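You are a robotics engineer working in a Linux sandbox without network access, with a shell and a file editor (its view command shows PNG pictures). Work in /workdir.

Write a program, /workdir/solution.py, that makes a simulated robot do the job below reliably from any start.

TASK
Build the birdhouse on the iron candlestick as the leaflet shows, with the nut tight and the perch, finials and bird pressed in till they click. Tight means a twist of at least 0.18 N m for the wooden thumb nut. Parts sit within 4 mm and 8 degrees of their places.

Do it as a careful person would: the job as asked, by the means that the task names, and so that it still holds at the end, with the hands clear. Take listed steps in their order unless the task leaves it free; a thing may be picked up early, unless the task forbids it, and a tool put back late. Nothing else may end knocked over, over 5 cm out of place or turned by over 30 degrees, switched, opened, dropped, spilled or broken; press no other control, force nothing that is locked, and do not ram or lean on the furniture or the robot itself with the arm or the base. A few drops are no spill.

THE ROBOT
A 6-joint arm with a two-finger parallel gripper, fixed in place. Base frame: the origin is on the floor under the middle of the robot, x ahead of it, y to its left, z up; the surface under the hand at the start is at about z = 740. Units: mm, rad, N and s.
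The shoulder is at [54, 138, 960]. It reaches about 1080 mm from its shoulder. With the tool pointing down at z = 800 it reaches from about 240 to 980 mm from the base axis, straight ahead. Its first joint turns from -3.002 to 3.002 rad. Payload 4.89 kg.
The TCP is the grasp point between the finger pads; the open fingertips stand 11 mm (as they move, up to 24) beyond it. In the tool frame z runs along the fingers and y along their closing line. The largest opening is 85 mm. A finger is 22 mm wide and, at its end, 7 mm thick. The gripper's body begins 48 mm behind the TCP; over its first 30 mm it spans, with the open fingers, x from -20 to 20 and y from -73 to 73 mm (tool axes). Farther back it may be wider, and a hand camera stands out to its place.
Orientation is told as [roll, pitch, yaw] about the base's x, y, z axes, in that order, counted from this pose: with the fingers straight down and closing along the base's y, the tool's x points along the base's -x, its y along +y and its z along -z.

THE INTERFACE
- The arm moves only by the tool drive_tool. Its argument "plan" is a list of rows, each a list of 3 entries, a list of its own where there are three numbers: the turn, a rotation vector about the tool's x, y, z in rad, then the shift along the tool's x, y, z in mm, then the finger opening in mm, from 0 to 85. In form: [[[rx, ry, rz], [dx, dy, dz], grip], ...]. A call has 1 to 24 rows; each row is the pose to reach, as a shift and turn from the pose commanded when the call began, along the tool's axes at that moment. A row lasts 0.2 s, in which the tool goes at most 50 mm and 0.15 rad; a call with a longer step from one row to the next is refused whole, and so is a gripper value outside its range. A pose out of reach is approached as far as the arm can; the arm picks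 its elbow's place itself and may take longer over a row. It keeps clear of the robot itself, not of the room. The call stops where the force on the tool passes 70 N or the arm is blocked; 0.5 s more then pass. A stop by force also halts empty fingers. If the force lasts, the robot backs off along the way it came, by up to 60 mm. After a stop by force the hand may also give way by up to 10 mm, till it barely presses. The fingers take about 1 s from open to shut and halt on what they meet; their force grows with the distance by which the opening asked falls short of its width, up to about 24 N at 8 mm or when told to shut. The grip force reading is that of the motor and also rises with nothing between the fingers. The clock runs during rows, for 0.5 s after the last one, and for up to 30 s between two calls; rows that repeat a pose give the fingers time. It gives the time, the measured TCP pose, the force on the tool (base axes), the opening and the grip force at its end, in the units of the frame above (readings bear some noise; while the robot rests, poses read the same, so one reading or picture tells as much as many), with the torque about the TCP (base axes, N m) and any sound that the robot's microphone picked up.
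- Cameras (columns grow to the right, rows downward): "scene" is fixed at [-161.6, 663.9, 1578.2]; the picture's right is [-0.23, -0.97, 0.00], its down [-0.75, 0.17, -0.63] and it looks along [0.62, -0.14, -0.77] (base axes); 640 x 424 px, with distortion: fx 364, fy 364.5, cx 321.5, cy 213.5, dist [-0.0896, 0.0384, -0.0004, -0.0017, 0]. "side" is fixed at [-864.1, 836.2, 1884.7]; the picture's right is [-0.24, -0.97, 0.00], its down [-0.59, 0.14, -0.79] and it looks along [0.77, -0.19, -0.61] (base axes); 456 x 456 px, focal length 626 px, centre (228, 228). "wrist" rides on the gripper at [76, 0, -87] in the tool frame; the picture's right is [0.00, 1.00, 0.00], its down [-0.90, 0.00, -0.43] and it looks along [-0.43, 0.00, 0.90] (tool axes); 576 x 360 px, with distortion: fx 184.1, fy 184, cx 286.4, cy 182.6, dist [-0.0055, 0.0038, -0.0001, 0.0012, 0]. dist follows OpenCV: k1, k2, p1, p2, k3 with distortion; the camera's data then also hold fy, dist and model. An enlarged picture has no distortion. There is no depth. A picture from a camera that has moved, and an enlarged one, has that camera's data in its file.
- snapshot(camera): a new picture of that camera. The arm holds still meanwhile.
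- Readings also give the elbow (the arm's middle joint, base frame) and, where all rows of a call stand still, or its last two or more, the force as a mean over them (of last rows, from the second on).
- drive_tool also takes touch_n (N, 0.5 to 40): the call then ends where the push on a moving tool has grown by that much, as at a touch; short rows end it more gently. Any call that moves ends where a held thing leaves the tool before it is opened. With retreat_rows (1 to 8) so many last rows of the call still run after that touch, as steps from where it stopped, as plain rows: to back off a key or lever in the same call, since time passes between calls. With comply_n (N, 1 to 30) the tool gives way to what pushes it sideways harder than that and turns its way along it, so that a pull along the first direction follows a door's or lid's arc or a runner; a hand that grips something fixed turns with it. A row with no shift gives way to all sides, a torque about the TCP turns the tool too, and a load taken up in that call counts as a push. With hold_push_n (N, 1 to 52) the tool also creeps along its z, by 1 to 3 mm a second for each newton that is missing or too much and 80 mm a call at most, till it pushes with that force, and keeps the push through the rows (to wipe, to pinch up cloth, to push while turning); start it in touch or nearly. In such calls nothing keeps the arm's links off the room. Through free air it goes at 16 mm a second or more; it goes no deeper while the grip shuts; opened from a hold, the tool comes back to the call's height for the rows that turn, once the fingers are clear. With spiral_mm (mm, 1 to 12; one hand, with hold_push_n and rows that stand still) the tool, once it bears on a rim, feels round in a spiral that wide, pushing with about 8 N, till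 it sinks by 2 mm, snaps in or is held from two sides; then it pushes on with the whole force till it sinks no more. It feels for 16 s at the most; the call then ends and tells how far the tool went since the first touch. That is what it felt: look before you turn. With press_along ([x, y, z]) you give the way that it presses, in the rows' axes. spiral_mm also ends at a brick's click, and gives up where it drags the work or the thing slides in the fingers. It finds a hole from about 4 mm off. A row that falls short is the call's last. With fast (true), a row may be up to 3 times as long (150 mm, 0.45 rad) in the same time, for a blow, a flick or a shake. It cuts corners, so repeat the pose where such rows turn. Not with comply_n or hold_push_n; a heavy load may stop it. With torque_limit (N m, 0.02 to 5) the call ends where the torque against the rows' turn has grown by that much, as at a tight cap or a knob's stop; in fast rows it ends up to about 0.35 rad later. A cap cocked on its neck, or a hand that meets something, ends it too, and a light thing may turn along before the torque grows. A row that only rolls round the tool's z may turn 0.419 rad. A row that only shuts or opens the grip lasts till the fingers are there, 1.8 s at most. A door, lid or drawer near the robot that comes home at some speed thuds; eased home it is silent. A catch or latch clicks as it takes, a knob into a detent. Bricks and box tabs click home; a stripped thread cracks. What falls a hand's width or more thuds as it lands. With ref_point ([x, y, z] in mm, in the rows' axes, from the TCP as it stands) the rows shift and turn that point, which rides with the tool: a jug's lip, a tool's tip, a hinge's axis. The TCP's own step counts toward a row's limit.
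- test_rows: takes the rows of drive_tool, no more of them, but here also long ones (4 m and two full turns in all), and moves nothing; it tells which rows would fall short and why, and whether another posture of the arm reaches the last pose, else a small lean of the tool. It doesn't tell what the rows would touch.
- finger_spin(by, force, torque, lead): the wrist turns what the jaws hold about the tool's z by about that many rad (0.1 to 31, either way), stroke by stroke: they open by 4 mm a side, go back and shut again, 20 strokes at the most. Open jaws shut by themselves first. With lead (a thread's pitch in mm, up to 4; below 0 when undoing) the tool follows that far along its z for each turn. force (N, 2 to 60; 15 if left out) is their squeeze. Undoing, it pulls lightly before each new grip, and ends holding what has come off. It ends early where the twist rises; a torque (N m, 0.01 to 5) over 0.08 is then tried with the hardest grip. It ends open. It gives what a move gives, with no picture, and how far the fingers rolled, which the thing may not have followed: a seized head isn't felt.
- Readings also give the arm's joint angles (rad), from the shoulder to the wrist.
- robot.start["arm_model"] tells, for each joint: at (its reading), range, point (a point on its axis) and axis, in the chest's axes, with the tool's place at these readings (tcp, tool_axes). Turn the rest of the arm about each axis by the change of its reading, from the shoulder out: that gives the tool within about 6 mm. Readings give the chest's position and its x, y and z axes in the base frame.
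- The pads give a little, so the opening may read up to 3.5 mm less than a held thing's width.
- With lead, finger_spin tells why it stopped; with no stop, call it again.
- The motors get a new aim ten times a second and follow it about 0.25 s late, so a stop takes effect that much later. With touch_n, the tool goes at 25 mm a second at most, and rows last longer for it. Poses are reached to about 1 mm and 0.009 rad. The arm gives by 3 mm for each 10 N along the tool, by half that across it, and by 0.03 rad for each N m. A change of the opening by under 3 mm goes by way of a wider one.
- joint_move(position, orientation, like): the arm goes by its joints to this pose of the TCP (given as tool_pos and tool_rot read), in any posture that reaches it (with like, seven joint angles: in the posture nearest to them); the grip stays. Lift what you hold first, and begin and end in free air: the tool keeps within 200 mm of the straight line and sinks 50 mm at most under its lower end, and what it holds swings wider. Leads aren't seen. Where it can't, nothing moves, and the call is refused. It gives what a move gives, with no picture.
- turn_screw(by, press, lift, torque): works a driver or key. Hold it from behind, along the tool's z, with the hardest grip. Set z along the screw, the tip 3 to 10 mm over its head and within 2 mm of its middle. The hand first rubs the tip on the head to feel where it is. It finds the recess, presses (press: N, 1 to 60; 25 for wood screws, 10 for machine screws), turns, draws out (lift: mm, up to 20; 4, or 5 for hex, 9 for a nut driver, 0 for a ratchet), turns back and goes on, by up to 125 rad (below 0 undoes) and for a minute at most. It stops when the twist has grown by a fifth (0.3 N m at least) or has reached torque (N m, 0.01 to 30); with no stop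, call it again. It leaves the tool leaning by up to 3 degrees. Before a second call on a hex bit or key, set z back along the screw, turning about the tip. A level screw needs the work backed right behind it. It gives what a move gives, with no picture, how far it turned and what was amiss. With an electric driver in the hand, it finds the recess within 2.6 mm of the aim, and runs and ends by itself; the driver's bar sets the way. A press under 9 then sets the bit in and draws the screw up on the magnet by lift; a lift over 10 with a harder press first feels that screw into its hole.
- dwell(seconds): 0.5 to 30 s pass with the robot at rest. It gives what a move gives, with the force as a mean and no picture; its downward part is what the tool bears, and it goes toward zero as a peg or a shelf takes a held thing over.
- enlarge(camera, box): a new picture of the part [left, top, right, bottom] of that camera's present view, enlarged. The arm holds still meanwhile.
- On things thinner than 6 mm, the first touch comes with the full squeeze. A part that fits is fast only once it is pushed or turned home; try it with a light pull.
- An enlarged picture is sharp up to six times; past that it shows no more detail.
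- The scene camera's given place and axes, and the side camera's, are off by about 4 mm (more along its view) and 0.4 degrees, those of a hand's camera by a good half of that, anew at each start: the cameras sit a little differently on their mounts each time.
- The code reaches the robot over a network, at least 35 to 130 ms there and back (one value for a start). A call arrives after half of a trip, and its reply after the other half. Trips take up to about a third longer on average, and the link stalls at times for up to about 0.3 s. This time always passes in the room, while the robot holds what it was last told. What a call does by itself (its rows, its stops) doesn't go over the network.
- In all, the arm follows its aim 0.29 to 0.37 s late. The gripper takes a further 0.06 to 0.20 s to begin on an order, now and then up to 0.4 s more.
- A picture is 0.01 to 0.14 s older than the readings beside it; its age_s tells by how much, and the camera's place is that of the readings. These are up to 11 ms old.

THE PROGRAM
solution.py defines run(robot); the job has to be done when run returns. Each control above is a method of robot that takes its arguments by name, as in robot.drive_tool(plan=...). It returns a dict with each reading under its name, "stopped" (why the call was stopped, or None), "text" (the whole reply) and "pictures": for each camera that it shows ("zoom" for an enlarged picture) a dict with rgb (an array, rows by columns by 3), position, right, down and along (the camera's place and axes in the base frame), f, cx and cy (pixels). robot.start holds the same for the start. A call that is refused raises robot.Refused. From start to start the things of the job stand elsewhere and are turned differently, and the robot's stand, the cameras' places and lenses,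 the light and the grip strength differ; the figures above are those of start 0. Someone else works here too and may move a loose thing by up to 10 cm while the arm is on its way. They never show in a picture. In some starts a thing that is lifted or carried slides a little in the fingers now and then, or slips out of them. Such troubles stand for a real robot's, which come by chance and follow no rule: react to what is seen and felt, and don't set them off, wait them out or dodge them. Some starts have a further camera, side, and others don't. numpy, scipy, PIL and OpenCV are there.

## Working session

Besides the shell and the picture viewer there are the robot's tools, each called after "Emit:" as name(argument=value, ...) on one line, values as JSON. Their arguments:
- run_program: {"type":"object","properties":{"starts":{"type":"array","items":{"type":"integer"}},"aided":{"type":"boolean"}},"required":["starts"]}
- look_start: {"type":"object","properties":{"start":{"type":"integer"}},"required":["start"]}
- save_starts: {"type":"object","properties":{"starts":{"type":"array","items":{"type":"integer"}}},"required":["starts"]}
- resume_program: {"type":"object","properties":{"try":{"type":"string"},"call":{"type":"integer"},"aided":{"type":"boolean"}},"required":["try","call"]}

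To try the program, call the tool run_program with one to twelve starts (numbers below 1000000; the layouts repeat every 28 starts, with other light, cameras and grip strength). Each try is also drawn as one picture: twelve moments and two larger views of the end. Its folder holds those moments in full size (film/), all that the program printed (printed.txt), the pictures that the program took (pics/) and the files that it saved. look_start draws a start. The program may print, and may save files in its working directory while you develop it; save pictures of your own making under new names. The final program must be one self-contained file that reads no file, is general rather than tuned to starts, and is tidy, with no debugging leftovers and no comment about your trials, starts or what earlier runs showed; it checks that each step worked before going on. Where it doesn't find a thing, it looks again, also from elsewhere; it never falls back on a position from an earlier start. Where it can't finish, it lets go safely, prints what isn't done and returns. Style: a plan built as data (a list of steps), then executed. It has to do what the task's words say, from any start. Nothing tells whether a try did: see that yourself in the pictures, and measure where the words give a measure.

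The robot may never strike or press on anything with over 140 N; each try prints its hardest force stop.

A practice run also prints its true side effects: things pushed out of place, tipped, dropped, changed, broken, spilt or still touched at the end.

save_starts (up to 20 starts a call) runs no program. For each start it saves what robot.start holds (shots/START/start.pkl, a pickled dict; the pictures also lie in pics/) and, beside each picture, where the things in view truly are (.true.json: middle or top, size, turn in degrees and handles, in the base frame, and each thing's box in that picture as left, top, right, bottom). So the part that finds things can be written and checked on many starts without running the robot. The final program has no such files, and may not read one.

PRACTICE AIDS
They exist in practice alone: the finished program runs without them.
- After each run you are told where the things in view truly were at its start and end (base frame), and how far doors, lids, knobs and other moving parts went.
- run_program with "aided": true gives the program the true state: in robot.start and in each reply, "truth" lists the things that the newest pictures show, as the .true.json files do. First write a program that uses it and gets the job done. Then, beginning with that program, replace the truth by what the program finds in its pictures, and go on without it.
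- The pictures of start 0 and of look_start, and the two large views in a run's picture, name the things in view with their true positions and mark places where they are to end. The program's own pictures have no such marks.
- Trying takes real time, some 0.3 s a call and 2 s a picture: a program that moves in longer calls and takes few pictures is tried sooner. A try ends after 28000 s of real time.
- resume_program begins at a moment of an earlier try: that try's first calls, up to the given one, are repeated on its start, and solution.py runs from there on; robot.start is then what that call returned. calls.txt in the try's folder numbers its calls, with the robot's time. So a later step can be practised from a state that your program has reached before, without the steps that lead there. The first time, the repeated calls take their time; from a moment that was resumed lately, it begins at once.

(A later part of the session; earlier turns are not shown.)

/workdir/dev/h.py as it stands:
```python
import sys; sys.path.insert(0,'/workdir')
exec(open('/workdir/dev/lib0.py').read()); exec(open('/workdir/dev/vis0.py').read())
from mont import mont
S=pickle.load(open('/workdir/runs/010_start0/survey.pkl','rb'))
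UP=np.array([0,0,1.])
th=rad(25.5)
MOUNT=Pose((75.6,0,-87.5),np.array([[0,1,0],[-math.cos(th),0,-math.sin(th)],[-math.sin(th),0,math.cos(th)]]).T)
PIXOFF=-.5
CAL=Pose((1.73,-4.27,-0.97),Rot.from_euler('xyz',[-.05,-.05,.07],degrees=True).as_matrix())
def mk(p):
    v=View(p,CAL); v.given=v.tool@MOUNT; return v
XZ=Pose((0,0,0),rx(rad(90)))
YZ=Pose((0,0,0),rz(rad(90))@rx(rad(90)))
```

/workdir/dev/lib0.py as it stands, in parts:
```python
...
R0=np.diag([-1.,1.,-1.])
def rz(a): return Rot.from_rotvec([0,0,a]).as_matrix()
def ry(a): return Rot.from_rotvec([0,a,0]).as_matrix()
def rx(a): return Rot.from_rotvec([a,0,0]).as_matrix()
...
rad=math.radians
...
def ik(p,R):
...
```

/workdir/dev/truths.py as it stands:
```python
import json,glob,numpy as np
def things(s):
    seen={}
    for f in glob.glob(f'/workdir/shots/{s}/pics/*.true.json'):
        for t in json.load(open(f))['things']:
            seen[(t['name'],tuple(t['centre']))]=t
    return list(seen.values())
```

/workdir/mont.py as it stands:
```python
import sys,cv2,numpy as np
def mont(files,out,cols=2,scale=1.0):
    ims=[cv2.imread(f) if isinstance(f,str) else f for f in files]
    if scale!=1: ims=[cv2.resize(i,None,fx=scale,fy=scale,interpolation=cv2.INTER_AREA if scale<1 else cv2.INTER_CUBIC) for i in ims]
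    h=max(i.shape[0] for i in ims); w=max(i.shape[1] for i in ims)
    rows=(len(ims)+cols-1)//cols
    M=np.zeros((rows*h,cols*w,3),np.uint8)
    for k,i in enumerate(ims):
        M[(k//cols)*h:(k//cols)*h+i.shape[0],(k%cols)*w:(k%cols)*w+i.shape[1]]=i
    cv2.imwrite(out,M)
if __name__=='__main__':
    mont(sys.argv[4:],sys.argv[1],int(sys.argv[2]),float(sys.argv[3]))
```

View /tmp/m.png

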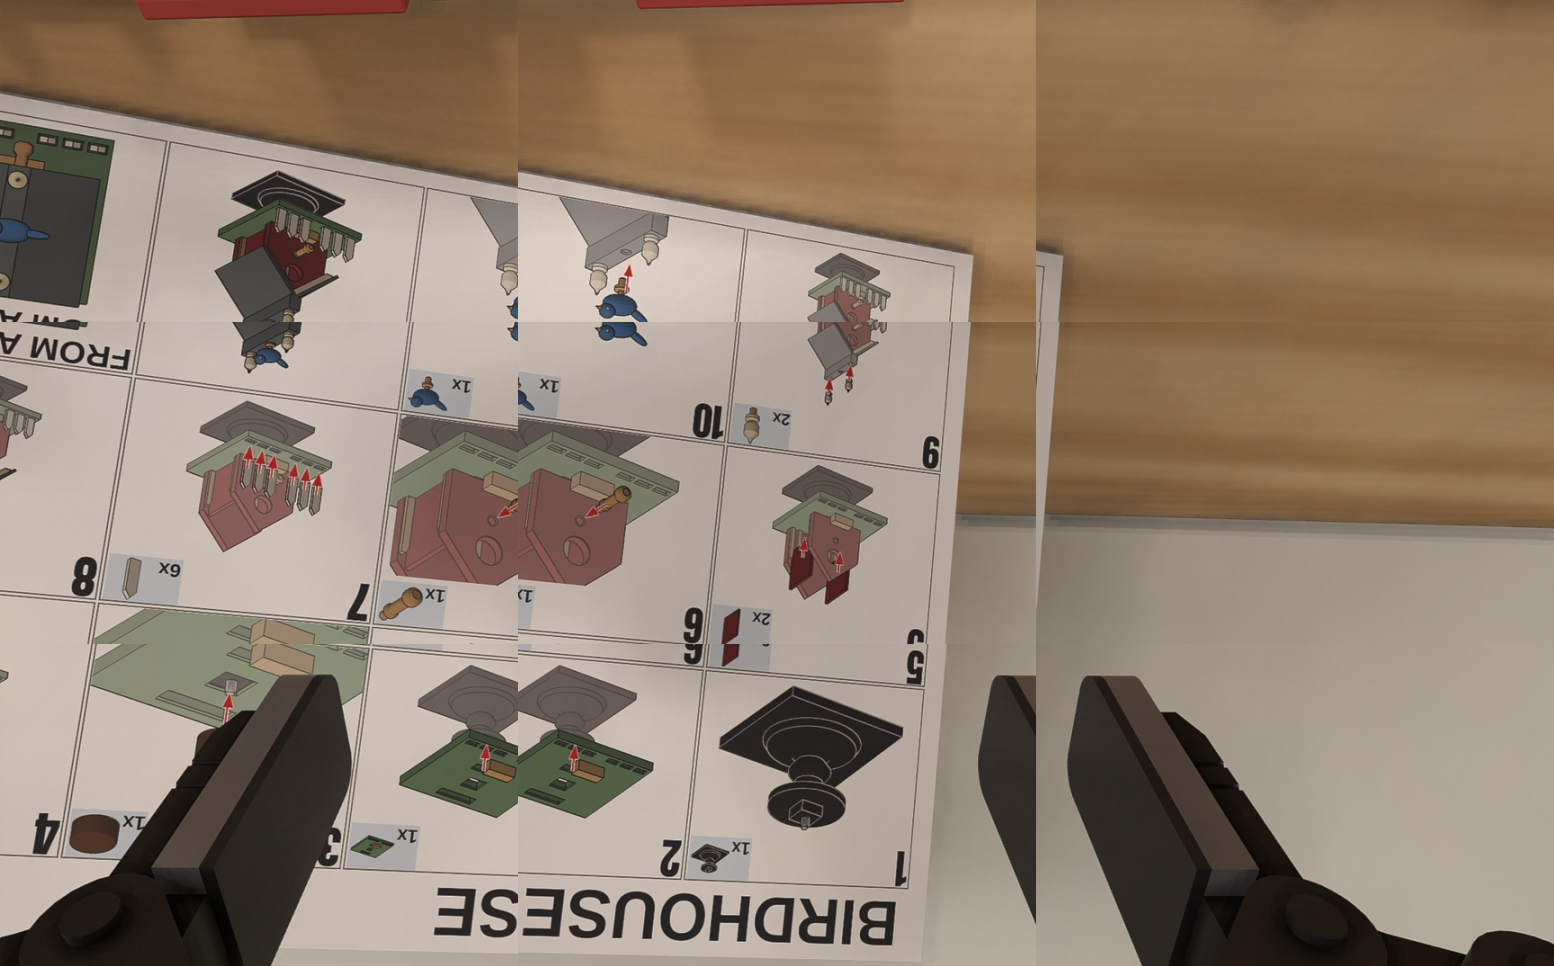

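View /tmp/m2.png

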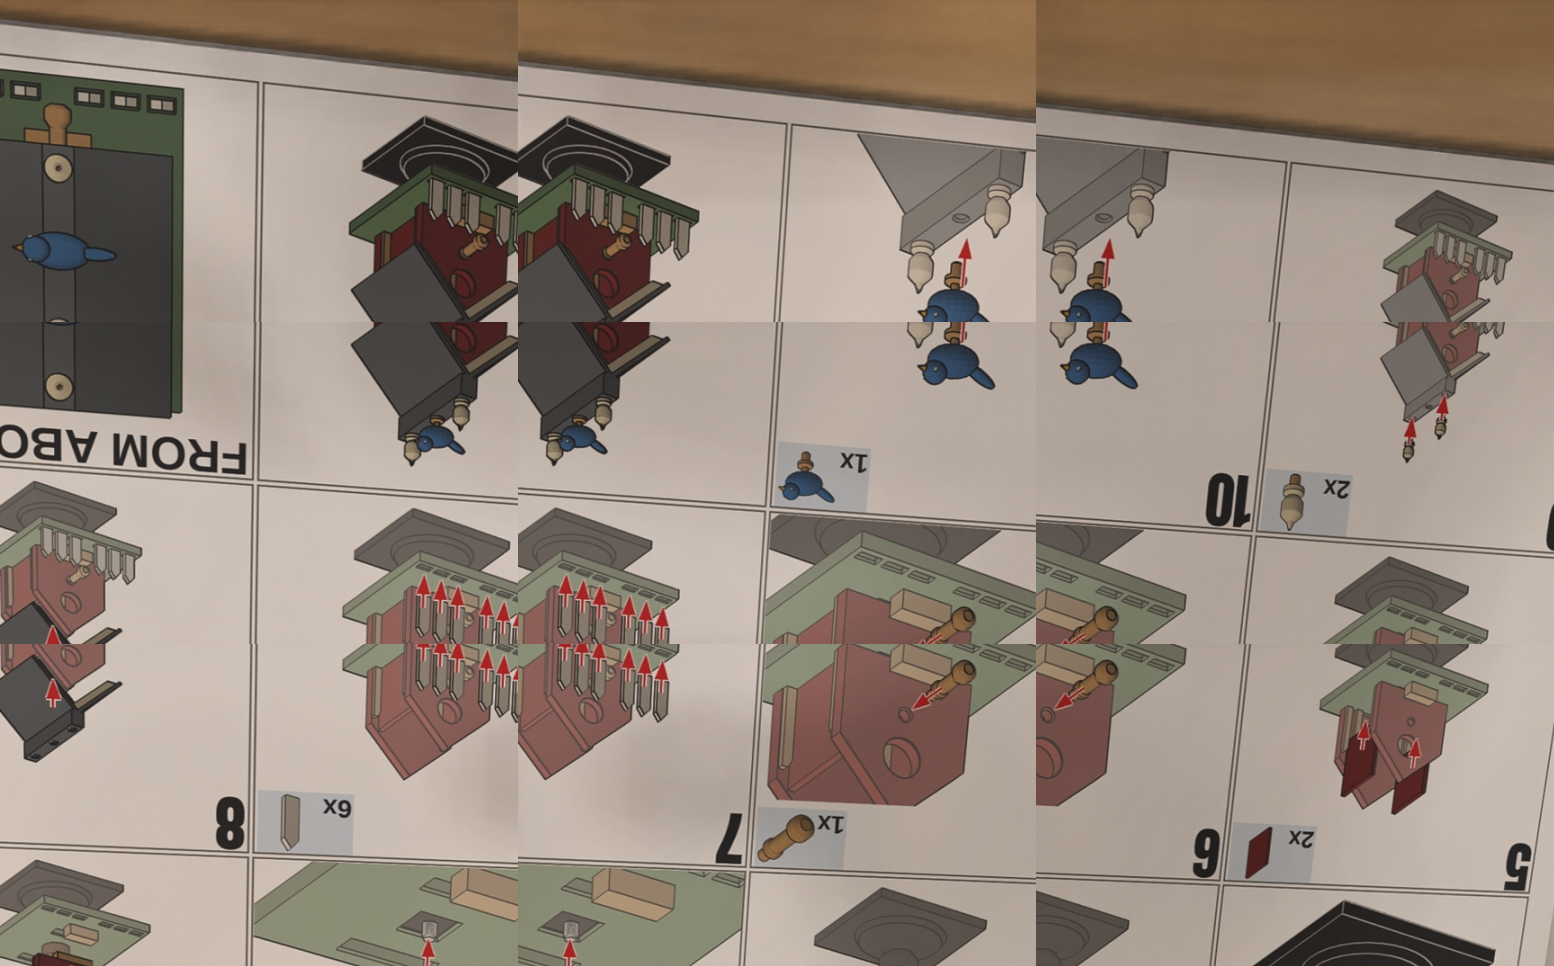

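```bash
cd /workdir && cat > dev/r1.py <<'EOF'
exec(open('dev/h.py').read()); exec(open('dev/truths.py').read())
for s in range(14):
    st=pickle.load(open(f'shots/{s}/start.pkl','rb'))
    T=things(s); o=f"{s:2d} chest {st['chest position']} "
    for t in T:
        if 'gable' in t['name'] or 'wall' in t['name']:
            c=np.array(t['centre']); yaw=rad(t['yaw']); 
            p=np.r_[c[:2],t['foot_top_z'][1]+12]  # tcp when lifted clear
            r=np.hypot(p[0]-60,p[1]); az=math.degrees(math.atan2(p[1],p[0]-60))
            res=[]
            for lim in (0,30,45,60,75):
                best=None
                for lean in range(0,40):
                    for sg in(1,-1):
                      for tl in np.arange(-lim,lim+1,5):
                        R=rz(yaw)@rx(sg*rad(lean))@ry(rad(tl))@R0
                        if ik(p,R)[1]>6 and (best is None or abs(tl)<abs(best[1])): best=(lean,int(tl))
                    if best: break
                res.append(best)
            if res[0][0]>0: print(s,t['name'][:5],'r %.0f az %.0f yaw %.0f rel %.0f'%(r,az,t['yaw'],(t['yaw']-az+90+90)%180-90),res)
    c=[t for t in T if 'candle' in t['name']][0]; print(o,'cand r %.0f az %.0f yaw %.0f'%(np.hypot(c['centre'][0]-60,c['centre'][1]),math.degrees(math.atan2(c['centre'][1],c['centre'][0]-60)),c['yaw']))
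EOF
python3 dev/r1.py
```

```text
 0 chest [-0.0, -0.2, 959.8]  cand r 629 az 51 yaw -29
1 plain r 995 az 68 yaw -29 rel -7 [(23, 0), (21, 10), (21, 10), (21, 10), (21, 10)]
1 front r 986 az 60 yaw -29 rel 1 [(20, 0), (20, 0), (20, 0), (20, 0), (20, 0)]
1 side  r 950 az 30 yaw -32 rel 28 [(10, 0), (0, -20), (0, -20), (0, -20), (0, -20)]
 1 chest [-0.1, 0.0, 960.0]  cand r 852 az 50 yaw -165
2 plain r 911 az 67 yaw -42 rel -19 [(3, 0), (0, 10), (0, 10), (0, 10), (0, 10)]
 2 chest [0.0, -0.1, 960.1]  cand r 808 az 45 yaw -56
3 plain r 972 az 72 yaw -20 rel -2 [(17, 0), (17, 0), (17, 0), (17, 0), (17, 0)]
3 front r 979 az 63 yaw -20 rel 7 [(18, 0), (17, -15), (17, -15), (17, -15), (17, -15)]
 3 chest [0.0, 0.1, 960.2]  cand r 746 az 57 yaw -134
4 plain r 911 az 76 yaw -41 rel -27 [(3, 0), (0, 5), (0, 5), (0, 5), (0, 5)]
 4 chest [0.1, -0.1, 959.9]  cand r 784 az 52 yaw -58
5 plain r 983 az 72 yaw -44 rel -26 [(22, 0), (9, 30), (3, 45), (0, 55), (0, 55)]
5 front r 929 az 64 yaw -44 rel -18 [(7, 0), (0, 25), (0, 25), (0, 25), (0, 25)]
5 side  r 915 az 43 yaw -39 rel 8 [(1, 0), (0, -5), (0, -5), (0, -5), (0, -5)]
 5 chest [0.1, 0.1, 959.9]  cand r 787 az 58 yaw -45
6 plain r 989 az 57 yaw -20 rel 13 [(21, 0), (18, -20), (18, -20), (18, -20), (18, -20)]
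6 front r 1031 az 49 yaw -20 rel 21 [(35, 0), (29, -20), (29, -20), (29, -20), (29, -20)]
6 side  r 913 az 30 yaw -50 rel 10 [(1, 0), (0, -5), (0, -5), (0, -5), (0, -5)]
 6 chest [0.1, 0.1, 960.0]  cand r 724 az 44 yaw -166
7 plain r 1029 az 73 yaw -36 rel -19 [(35, 0), (27, 30), (27, 30), (27, 30), (27, 30)]
7 front r 992 az 65 yaw -36 rel -11 [(22, 0), (19, 20), (19, 20), (19, 20), (19, 20)]
 7 chest [0.1, 0.0, 960.0]  cand r 665 az 56 yaw 19
8 plain r 998 az 72 yaw -49 rel -31 [(28, 0), (10, 30), (3, 45), (0, 55), (0, 55)]
8 front r 930 az 65 yaw -49 rel -24 [(7, 0), (0, 20), (0, 20), (0, 20), (0, 20)]
8 side  r 927 az 38 yaw -58 rel -6 [(4, 0), (2, 20), (2, 20), (2, 20), (2, 20)]
8 side  r 921 az 32 yaw -58 rel 0 [(2, 0), (2, 0), (2, 0), (2, 0), (2, 0)]
 8 chest [0.0, -0.0, 960.1]  cand r 883 az 51 yaw 127Traceback (most recent call last):
  File "/workdir/dev/r1.py", line 20, in <module>
    if res[0][0]>0: print(s,t['name'][:5],'r %.0f az %.0f yaw %.0f rel %.0f'%(r,az,t['yaw'],(t['yaw']-az+90+90)%180-90),res)
       ~~~~~~^^^
TypeError: 'NoneType' object is not subscriptable
```

```bash
cd /workdir && sed -i 's/for s in range(14)/for s in range(9,14)/; s/if res\[0\]\[0\]>0/if res[0] is None or res[0][0]>0/; s/range(0,40)/range(0,70)/' dev/r1.py && python3 dev/r1.py; python3 mont.py /tmp/m.png 2 1.2 shots/6/pics/000_scene.png shots/7/pics/000_scene.png shots/9/pics/000_scene.png shots/1/pics/000_scene.png
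```

```text
9 plain r 1028 az 75 yaw -46 rel -31 [(40, 0), (21, 30), (17, 45), (16, 50), (16, 50)]
9 front r 963 az 68 yaw -46 rel -24 [(16, 0), (4, 30), (0, 40), (0, 40), (0, 40)]
 9 chest [0.1, -0.1, 960.0]  cand r 858 az 57 yaw 84
10 plain r 952 az 70 yaw -26 rel -6 [(12, 0), (11, 5), (11, 5), (11, 5), (11, 5)]
10 front r 949 az 61 yaw -26 rel 3 [(11, 0), (11, 0), (11, 0), (11, 0), (11, 0)]
10 chest [0.0, 0.1, 960.3]  cand r 825 az 49 yaw -76
11 plain r 962 az 74 yaw -52 rel -36 [(18, 0), (0, 25), (0, 25), (0, 25), (0, 25)]
11 chest [-0.1, 0.1, 959.9]  cand r 762 az 51 yaw 125
12 plain r 904 az 73 yaw -33 rel -16 [(1, 0), (0, 5), (0, 5), (0, 5), (0, 5)]
12 chest [0.0, -0.1, 960.1]  cand r 810 az 51 yaw -145
13 plain r 987 az 69 yaw -55 rel -34 [(25, 0), (5, 30), (0, 40), (0, 40), (0, 40)]
13 front r 914 az 62 yaw -55 rel -27 [(3, 0), (0, 10), (0, 10), (0, 10), (0, 10)]
13 chest [-0.0, -0.1, 960.1]  cand r 838 az 51 yaw -174
```

View /tmp/m.png

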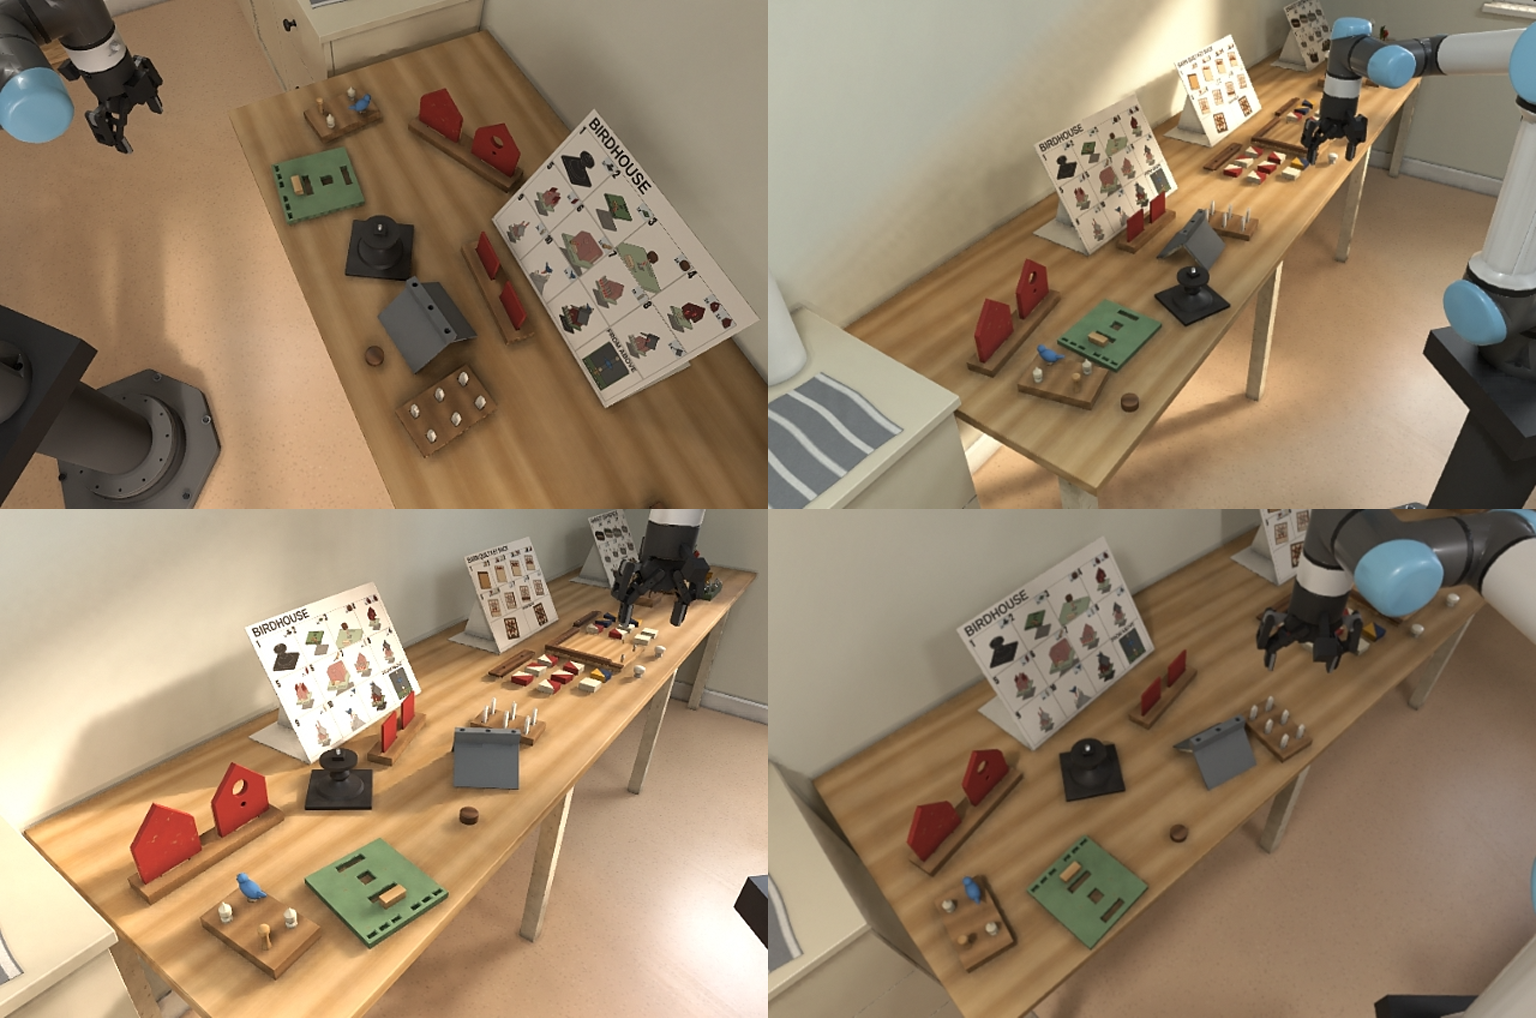

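```bash
cd /workdir && mkdir -p src && cat > src/a_geometry.py <<'EOF'
"""Builds the birdhouse on the iron candlestick, as its leaflet shows.

Lengths are in mm and forces in N. Angles are in degrees, except for joint angles and rotation vectors.
"""
import functools
import itertools
import math
from dataclasses import dataclass

import cv2
import numpy as np
from scipy.optimize import least_squares
from scipy.spatial import ConvexHull
from scipy.spatial.transform import Rotation


class Trouble(Exception):
    """A step did not work."""


# ---------------------------------------------------------------- poses and shapes

class Pose:
    """A rigid placement. pose @ pose composes; pose @ points places the points."""

    def __init__(self, p=(0, 0, 0), R=np.eye(3)):
        self.p, self.R = np.array(p, float), np.array(R, float)

    def __matmul__(self, other):
        if isinstance(other, Pose):
            return Pose(self.R @ other.p + self.p, self.R @ other.R)
        return np.asarray(other, float) @ self.R.T + self.p

    def inverse(self):
        return Pose(-self.R.T @ self.p, self.R.T)

    def moved(self, shift):
        return Pose(self.p + shift, self.R)

    def rotvec(self):
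        return Rotation.from_matrix(self.R).as_rotvec()

    def angle(self):
        return math.degrees(np.linalg.norm(self.rotvec()))

    def yaw(self):
        return math.degrees(math.atan2(self.R[1, 0], self.R[0, 0]))

    def towards(self, other, share):
        step = self.inverse() @ other
        return self @ twist(np.r_[step.p, step.rotvec()] * share)


def twist(x):
    return Pose(x[:3], Rotation.from_rotvec(x[3:]).as_matrix())


def turn(axis, degrees):
    return Pose(R=Rotation.from_euler(axis, degrees, degrees=True).as_matrix())


def at(x=0.0, y=0.0, z=0.0, yaw=0.0):
    return Pose((x, y, z), turn("z", yaw).R)


X, Y, Z = np.eye(3)
DOWN = Pose(R=np.diag([-1.0, 1.0, -1.0]))


def box(x0, x1, y0, y1, z0, z1):
    return np.array(list(itertools.product((x0, x1), (y0, y1), (z0, z1))), float)


def plate(outline, y0, y1):
    """An (x, z) outline, drawn out along y."""
    return np.array([(x, y, z) for x, z in outline for y in (y0, y1)], float)


def lathe(*profile, sides=20):
    """A (radius, z) profile, turned round z."""
    a = np.arange(sides) * 2 * np.pi / sides
    return np.concatenate([np.c_[r * np.cos(a), r * np.sin(a), np.full(sides, z)] for r, z in profile])


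def egg(x, z, length, width, height, pitch=0.0):
    ball = lathe(*[(math.sin(u), math.cos(u)) for u in np.linspace(0.1, np.pi - 0.1, 10)], sides=16)
    return at(x, 0, z) @ turn("y", -pitch) @ (ball[:, [2, 0, 1]] * [length, width, height])


def slot(x, y, length, width):
    """The rim of a slot in the plane z = 0, with that plane's normal."""
    corners = [(-1, -1), (1, -1), (1, 1), (-1, 1)]
    return np.array([(x + i * length / 2, y + j * width / 2, 0) for i, j in corners]), Z


def bore(pose, radius):
    """The rim of a round hole in the xy plane of a pose, with that plane's normal."""
    return pose @ lathe((radius, 0)), pose.R[:, 2]


class Shape:
    """A union of convex solids, with the rims of its holes and points along all its edges."""

    def __init__(self, solids, rims=(), colour=None, step=2.5):
        self.solids, self.colour, self.planes, edges = solids, colour, [], []
        for points in solids:
            hull = ConvexHull(points)
            normal, corner = hull.equations[:, :3], hull.simplices
            self.planes.append(np.unique(hull.equations.round(5), axis=0))
            i, k = np.nonzero(hull.neighbors > np.arange(len(normal))[:, None])
            j = hull.neighbors[i, k]
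            rows = np.c_[points[corner[i, (k + 1) % 3]], points[corner[i, (k + 2) % 3]], normal[i], normal[j]]
            edges.append(rows[(normal[i] * normal[j]).sum(1) < 0.99999])
        edges += [np.c_[loop, np.roll(loop, -1, 0), np.tile(n, (len(loop), 2))] for loop, n in rims]
        start, end, left, right = np.split(np.concatenate(edges), 4, axis=1)
        length = np.linalg.norm(end - start, axis=1)
        count = np.maximum(1, np.round(length / step)).astype(int)
        e = np.repeat(np.arange(len(count)), count)
        along = (np.arange(len(e)) - np.repeat(np.cumsum(count) - count, count) + 0.5) / count[e]
        self.points = start[e] + along[:, None] * (end - start)[e]
        self.tangent = ((end - start) / length[:, None])[e]
        self.weight = np.minimum(1, (length / count)[e] / step)
        self.left, self.right = left[e], right[e]
        bend = (self.left * self.right).sum(1)
        self.sharp = (bend < 0.8) | (bend > 0.999999)
        self.corners = np.concatenate(solids)
        self.low, self.high = self.corners.min(0), self.corners.max(0)
        self.middle, self.radius = (self.low + self.high) / 2, np.linalg.norm(self.high - self.low) / 2

    def hides(self, points, eye, margin):
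        """Which points lie behind this shape, grown by the margin, as seen from the eye."""
        hidden = np.zeros(len(points), bool)
        ray = points - eye
        aside = np.linalg.norm(np.cross(ray, self.middle - eye), axis=1)
        near = np.nonzero(aside < (self.radius + 3) * np.linalg.norm(ray, axis=1))[0]
        for planes in self.planes if len(near) else ():
            a = points[near] @ planes[:, :3].T + planes[:, 3] - margin
            b = planes[:, :3] @ eye + planes[:, 3] - margin
            cut = a / np.where(a == b, 1e-9, a - b)
            enter = np.where((a > 0) & (b <= 0), cut, 0).max(1)
            leave = np.where((a <= 0) & (b > 0), cut, 1).min(1)
            hidden[near] |= (enter < leave) & ~((a > 0) & (b > 0)).any(1)
        return hidden

    def outline(self, eye):
        """The edge points that show from the eye."""
        ray = eye - self.points
        a, b = (ray * self.left).sum(1) > 0, (ray * self.right).sum(1) > 0
        shown = np.nonzero((a != b) | (self.sharp & a & b))[0]
        return shown[~self.hides(self.points[shown], eye, -0.15)]

    def distance(self, points, far):
        """How near the nearest of the points is, up to far."""
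        points = points[((points > self.low - far) & (points < self.high + far)).all(1)]
        if not len(points):
            return far
        return min(far, *((points @ planes[:, :3].T + planes[:, 3]).max(1).min() for planes in self.planes))


@dataclass(eq=False)
class Thing:
    name: str
    shape: Shape
    pose: Pose

    def middle(self):
        return self.pose @ self.shape.middle

    def corners(self):
        return self.pose @ self.shape.corners

    def gap(self, other, far):
        """The room between two things, up to far."""
        if np.linalg.norm(self.middle() - other.middle()) > self.shape.radius + other.shape.radius + far:
            return far
        relative = self.pose.inverse() @ other.pose
        return min(self.shape.distance(relative @ other.shape.points, far),
                   other.shape.distance(relative.inverse() @ self.shape.points, far))


EOF
cat > src/b_kit.py <<'EOF'
# ---------------------------------------------------------------- the kit

GABLE_Y, WALL_X, PICKET_Y, PICKET_XS = 42.0, 40.0, -94.0, (19.0, -19.0, 41.0, -41.0, 63.0, -63.0)
PERCH_Z, PEAK_Z, RIDGE_Z, FINIAL_Y = 41.0, 122.0, 92.0, 50.0
SEAT_Z, STUD_Z = 86.7, 95.0
PEG = lathe((4, 0), (4, -11), sides=12)


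def gable(*rims):
    """Origin: the middle of the lower edge. The cleats that guide the walls are on the +y side."""
    cleats = [plate([(x + s * 3.5, 1), (x + s * 11.5, 1), (x + s * 11.5, 61.6), (x + s * 6.5, 61.6),
                     (x + s * 3.5, 56)], 6.01, 11) for x in (-WALL_X, WALL_X) for s in (-1, 1)]
    board = plate([(-52, 0), (52, 0), (52, 70), (0, PEAK_Z), (-52, 70)], -6, 6)
    return Shape([board, box(-25, 25, -6, 6, -11, -0.01), *cleats], rims, "red")


CANDLESTICK = Shape([box(-62, 62, -62, 62, 0, 8.7), lathe((46, 8.71), (46, 14), (12, 30), sides=32),
                     lathe((36, 68), (36, 74.7), sides=32), box(-10.9, 10.9, -10.9, 10.9, 74.71, 84.1),
                     lathe((4, 84.11), (4, STUD_Z), sides=12)], colour="black")
FLOOR = Shape([box(-76, 76, -104.5, 60.5, -12, 0), box(-20, 20, -71.5, -55, 0.01, 15)],
              [slot(0, 0, 24.8, 24.8), slot(0, GABLE_Y, 53.5, 15), slot(0, -GABLE_Y, 53.5, 15),
               *[slot(x, PICKET_Y, 17.4, 9.1) for x in PICKET_XS]], "green")
NUT = Shape([lathe((17, 0), (17, 15.4), (15, 18), sides=32)], colour="brown")
BACK_GABLE = gable()
FRONT_GABLE = gable(bore(at(0, -6, 74.7) @ turn("x", 90), 15), bore(at(0, 6, 74.7) @ turn("x", -90), 15),
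                    bore(at(0, -6, PERCH_Z) @ turn("x", 90), 6))
WALL = Shape([box(-35.3, 35.3, -3, 3, 0, 77)], colour="red")
PICKET = Shape([plate([(-7, 0), (7, 0), (7, 43), (0, 52), (-7, 43)], -3, 3)], colour="white")
ROOF = Shape([box(-9.55, 9.55, -64, 64, 68, RIDGE_Z),
              *[plate([(s * 0.01, 65.6), (s * 65.6, 0), (s * 69.4, 3.8), (s * 3.8, 69.4)], -64, 64) for s in (-1, 1)]],
             [bore(at(0, y, RIDGE_Z), 5.8) for y in (-FINIAL_Y, 0, FINIAL_Y)], "grey")
FINIAL = Shape([lathe((8.1, 0.01), (8.1, 3.7), (5, 6.6)), lathe((5, 6.61), (8.5, 11.8), (8.5, 21.6), (2.8, 28.4)),
                lathe((2.8, 28.41), (0.65, 34.5)), PEG], colour="white")
PERCH = Shape([lathe((6.6, 0.01), (6.6, 2.6), (5, 5.3)), lathe((5, 5.31), (5, 28.6)),
               lathe((5, 28.61), (8, 30), (8, 36.4), (4.5, 39.6), (1, 40)), PEG], colour="pine")
BIRD = Shape([egg(1.7, 20.8, 20, 11.5, 11.5, 14.3), egg(15.9, 33.6, 8, 8, 8), egg(-20.5, 24.1, 13.5, 4, 3.6, -19.5),
              at(0, 0, 33.6) @ turn("y", 90) @ lathe((2.2, 24.1), (0.2, 30.3), sides=8),
              lathe((6.8, 0.01), (6.8, 3)), lathe((2.5, 3.01), (2.5, 12), sides=12), PEG], colour="blue")


def block(length, width, height):
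    return Shape([box(-length / 2, length / 2, -width / 2, width / 2, 0, height)])


# What stands together on the table: (name, shape, pose), the thing that carries the others first.
GROUPS = {
    "floor": [("floor", FLOOR, at(z=12))],
    "candlestick": [("candlestick", CANDLESTICK, at())],
    "nut": [("nut", NUT, at())],
    "roof": [("roof", ROOF, at())],
    "gable rack": [("gable rack", block(270, 60, 19.5), at()), ("front gable", FRONT_GABLE, at(72, 0, 19.6)),
                   ("back gable", BACK_GABLE, at(-72, 0, 19.6))],
    "wall rack": [("wall rack", block(210, 48, 20), at()), ("wall 1", WALL, at(-54, 0, 6)),
                  ("wall 2", WALL, at(54, 0, 6))],
    "picket rack": [("picket rack", block(90, 150, 17.5), at()),
                    *[(f"picket {i + 1}", PICKET, at(x, y, 6.5))
                      for i, (y, x) in enumerate(itertools.product((-50, 0, 50), (-24, 24)))]],
    "tray": [("tray", block(90, 138, 22), at()), ("perch", PERCH, at(-24, -40, 22)),
             ("finial 1", FINIAL, at(24, -40, 22)), ("finial 2", FINIAL, at(-24, 40, 22)),
             ("bird", BIRD, at(24, 40, 22, 90))],
}


# ---------------------------------------------------------------- the robot's build

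SHOULDER = np.array([60.0, 0.0, 960.0])
UPPER_ARM, FOREARM, WRIST_SIDE, WRIST_OUT, WRIST_TO_TCP = 425.0, 392.0, 134.0, 100.0, 242.0
ROLL_LIMIT = 2.98
CAMERA_MOUNT = at(75.6, 0, -87.5) @ turn("y", -25.5) @ turn("z", 90)


def fingertip(opening):
    """How far the fingertips stand beyond the TCP."""
    return math.sqrt(57.15 ** 2 - (opening / 2 - 5.6) ** 2) - 32.9


@functools.cache
def hand_shape(opening):
    """The gripper and its camera in the tool frame."""
    def link(half_width, side, *joints, radius=6.5):
        return np.array([(x, side * (y + radius * math.cos(a)), z + radius * math.sin(a)) for y, z in joints
                         for a in np.arange(8) * np.pi / 4 for x in (-half_width, half_width)])

    inner, tip = opening / 2, fingertip(opening)
    swing = math.asin((inner - 5.6) / 57.15) - 0.70
    knuckle = (30.6 + 31.8 * math.cos(swing + 0.13), -83.4 - 31.8 * math.sin(swing + 0.13))
    solids = [lathe((38, -78), (42, -150), (42, -200), sides=12), box(-20, 20, -38, 38, -78, -62),
              CAMERA_MOUNT @ box(-30, 30, -14, 14, -28, -1)]
    for side in (-1, 1):
        solids += [box(-11, 11, side * inner, side * (inner + 6.6), tip - 37.5, tip),
                   link(7.5, side, (inner + 6.5, tip - 30), (inner + 7.8, tip - 45), (inner + 25.7, tip - 51)),
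                   link(19.5, side, (inner + 7.8, tip - 45), (12.7, -77)),
                   link(13.5, side, (inner + 25.7, tip - 51), knuckle, (30.6, -83.4))]
    return Shape(solids, step=4)


def hand_at(tool, opening):
    return Thing("hand", hand_shape(round(min(85, max(1, opening)))), tool)


def joints_for(tool):
    """The six joint angles for a tool pose, and how much farther the arm could stretch."""
    axis = tool.R[:, 2]
    wrist = tool.p - WRIST_TO_TCP * axis - SHOULDER
    pan = math.atan2(wrist[1], wrist[0]) - math.asin(WRIST_SIDE / max(WRIST_SIDE, math.hypot(*wrist[:2])))
    out, side = np.array([math.cos(pan), math.sin(pan), 0]), np.array([-math.sin(pan), math.cos(pan), 0])
    link = np.cross(axis, side)
    bend = math.atan2(np.linalg.norm(link), axis @ side)
    link /= np.linalg.norm(link) + 1e-12
    x, z = (wrist - WRIST_OUT * link) @ out, (wrist - WRIST_OUT * link)[2]
    elbow = math.acos(np.clip((x * x + z * z - UPPER_ARM ** 2 - FOREARM ** 2) / (2 * UPPER_ARM * FOREARM), -1, 1))
    lift = math.atan2(x, z) - math.atan2(FOREARM * math.sin(elbow), UPPER_ARM + FOREARM * math.cos(elbow))
    pitch = lift + elbow + math.atan2(link[2], link @ out)
    roll = math.atan2(link @ tool.R[:, 1], -link @ tool.R[:, 0])
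    return np.array([pan, lift, elbow, pitch, bend, roll]), UPPER_ARM + FOREARM - math.hypot(x, z)


def arm_at(joints):
    """The tool pose for six joint angles, and points along the wrist and the forearm."""
    pan, lift, elbow, pitch, bend, roll = joints
    out, side = np.array([math.cos(pan), math.sin(pan), 0]), np.array([-math.sin(pan), math.cos(pan), 0])
    fore = math.sin(lift + elbow) * out + math.cos(lift + elbow) * Z
    end = SHOULDER + UPPER_ARM * (math.sin(lift) * out + math.cos(lift) * Z) + FOREARM * fore
    link = math.cos(pitch - lift - elbow) * out + math.sin(pitch - lift - elbow) * Z
    wrist = end + WRIST_SIDE * side + WRIST_OUT * link
    axis = math.cos(bend) * side + math.sin(bend) * np.cross(side, link)
    x = -math.cos(roll) * link - math.sin(roll) * np.cross(axis, link)
    points = [wrist, wrist - WRIST_OUT * link, end + WRIST_SIDE / 2 * side, *[end - d * fore for d in (0, 80, 160, 240)]]
    return Pose(wrist + WRIST_TO_TCP * axis, np.c_[x, np.cross(axis, x), axis]), np.array(points)


def reachable(tool, spare=3.0):
    joints, slack = joints_for(tool)
    return slack >= spare and abs(joints[5]) < ROLL_LIMIT and 0.35 < joints[4] < np.pi - 0.35


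def polar(point):
    """Radius and bearing of a point about the arm's base."""
    x, y = np.asarray(point)[:2] - SHOULDER[:2]
    return math.hypot(x, y), math.degrees(math.atan2(y, x))


EOF
cat > /tmp/t.py <<'EOF'
exec(open('src/a_geometry.py').read()+open('src/b_kit.py').read())
import pickle
np.set_printoptions(precision=3,suppress=True)
print(CAMERA_MOUNT.R.T)
for k in range(3):
    T=at(500,300,900,40*k)@turn('x',10*k)@turn('y',-20)@DOWN
    q,s=joints_for(T); P,_=arm_at(q); print(q,s,(T.inverse()@P).p,(T.inverse()@P).angle())
exec(open('dev/truths.py').read())
for s in range(14):
    st=pickle.load(open(f'shots/{s}/start.pkl','rb')); c=st['pictures']['scene']; p=np.array(c['position']); a=np.array(c['along'])
    print(s,np.round(polar(p+a*(740-p[2])/a[2])),min(t['foot_top_z'][0] for t in things(s)),st['tool_pos'],st['tool_rot'],p,list(st['pictures']))
print({k:v for k,v in st.items() if k not in('pictures','text')})
EOF
python3 /tmp/t.py
```

```text
[[ 0.     1.     0.   ]
 [-0.903  0.    -0.431]
 [-0.431  0.     0.903]]
[0.407 0.188 2.185 2.695 1.707 0.385] 439.75728483681144 [-0.  0.  0.] 1.2372087967662517e-14
[ 0.196  0.152  2.212  2.599  1.258 -0.434] 449.7505716781199 [-0. -0.  0.] 2.0543430154472143e-14
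[ 0.138  0.27   1.939  1.986  1.133 -1.246] 354.16965321385175 [-0. -0.  0.] 1.0579409657166763e-14
0 [676.  49.] 740.0 [538.0, 156.8, 1035.1] [0.004, 0.0, 0.002] [-161.6  663.9 1578.2] ['scene', 'wrist', 'side']
1 [762.  42.] 740.0 [573.6, 289.0, 1107.2] [0.0, 0.0, 0.0] [ -45.5  486.4 1683.4] ['scene', 'wrist', 'side']
2 [723.  45.] 740.0 [227.0, 400.3, 1075.7] [0.0, 0.0, 0.0] [ 576.6 -187.1 1578.8] ['scene', 'wrist', 'side']
3 [750.  50.] 740.0 [278.4, 521.7, 1096.1] [0.0, 0.0, 0.0] [ 562.1  -10.5 1642.6] ['scene', 'wrist', 'side']
4 [747.  53.] 740.0 [183.4, 444.4, 1090.4] [0.0, 0.0, 0.0] [ 796.1 -127.3 1509.5] ['scene', 'wrist', 'side']
5 [844.  65.] 740.0 [-26.6, 572.6, 1101.1] [0.0, 0.0, 0.0] [ 718.3 -530.2 1567.5] ['scene', 'wrist', 'side']
6 [731.  43.] 740.0 [179.3, 446.0, 1011.7] [0.0, 0.0, 0.0] [ 771.7   18.6 1685.5] ['scene', 'wrist', 'side']
7 [818.  47.] 740.0 [518.8, 212.4, 1022.0] [0.0, 0.0, 0.0] [-617.6  888.6 1615.6] ['scene', 'wrist', 'side']
8 [777.  48.] 740.0 [435.4, 461.0, 1089.8] [0.0, 0.0, 0.0] [-138.   617.4 1571.1] ['scene', 'wrist', 'side']
9 [820.  49.] 740.0 [479.5, 194.2, 1081.6] [0.0, 0.0, 0.0] [-341.8  716.  1365.9] ['scene', 'wrist', 'side']
10 [748.  50.] 740.0 [391.6, 413.6, 1040.4] [0.0, 0.0, 0.0] [ 819.3 -157.7 1438.8] ['scene', 'wrist', 'side']
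11 [779.  52.] 740.0 [51.7, 442.1, 1072.3] [0.0, 0.0, 0.0] [-179.6  539.7 1644.5] ['scene', 'wrist', 'side']
12 [674.  43.] 740.0 [558.8, 38.4, 1024.0] [0.0, 0.0, 0.0] [-480.1  782.8 1791.9] ['scene', 'wrist', 'side']
13 [813.  52.] 740.0 [477.2, -3.2, 998.4] [0.0, 0.0, 0.002] [ 600.5 -466.7 1803.6] ['scene', 'wrist', 'side']
{'stopped': None, 'time_s': 0.0, 'tool_pos': [477.2, -3.2, 998.4], 'tool_rot': [0.0, 0.0, 0.002], 'force': [-0.5, 0.0, -0.3], 'torque': [0.0, 0.0, 0.0], 'grip_width': 85.1, 'gripper_force': 0.0, 'joint angles': [-0.335, -0.169, 0.0, 2.101, 1.932, 1.571, -0.335], 'elbow': [-7.2, 28.5, 1378.9], 'chest position': [-0.0, -0.1, 960.1], 'chest axes': [[1.0, 0.0004, 0.0], [-0.0004, 1.0, 0.0], [0.0, 0.0, 1.0]], 'arm_model': {'at': [-0.33493, -0.17, 0.0, 2.10207, 1.93278, 1.57115, -0.3358], 'range': [[-2.96706, 2.96706], [-1.65806, 1.95477], [0.0, 0.0], [0.03491, 2.86234], [-1.15192, 4.76475], [-2.96706, 2.96706], [-3.05433, 3.05433]], 'point': [[60.0, 0.0, 0.0], [105.4, 130.3, 0.0], [105.4, 130.3, 0.0], [-5.6, 30.2, 418.9], [340.7, -90.3, 280.3], [382.5, 29.7, 280.3], [477.0, -3.2, 180.4]], 'axis': [[0.0, 0.0, 1.0], [0.3286, 0.9445, 0.0], [0.0, 0.0, 0.0], [0.3286, 0.9445, 0.0], [-0.3286, -0.9445, 0.0], [-0.9445, 0.3286, -0.0007], [0.0006, -0.0006, -1.0]], 'slides': [False, False, False, False, False, False, False], 'tcp': [477.0, -3.3, 38.3], 'tool_axes': [[-1.0, -0.0009, -0.0006], [-0.0009, 1.0, -0.0006], [0.0006, -0.0006, -1.0]]}}
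```

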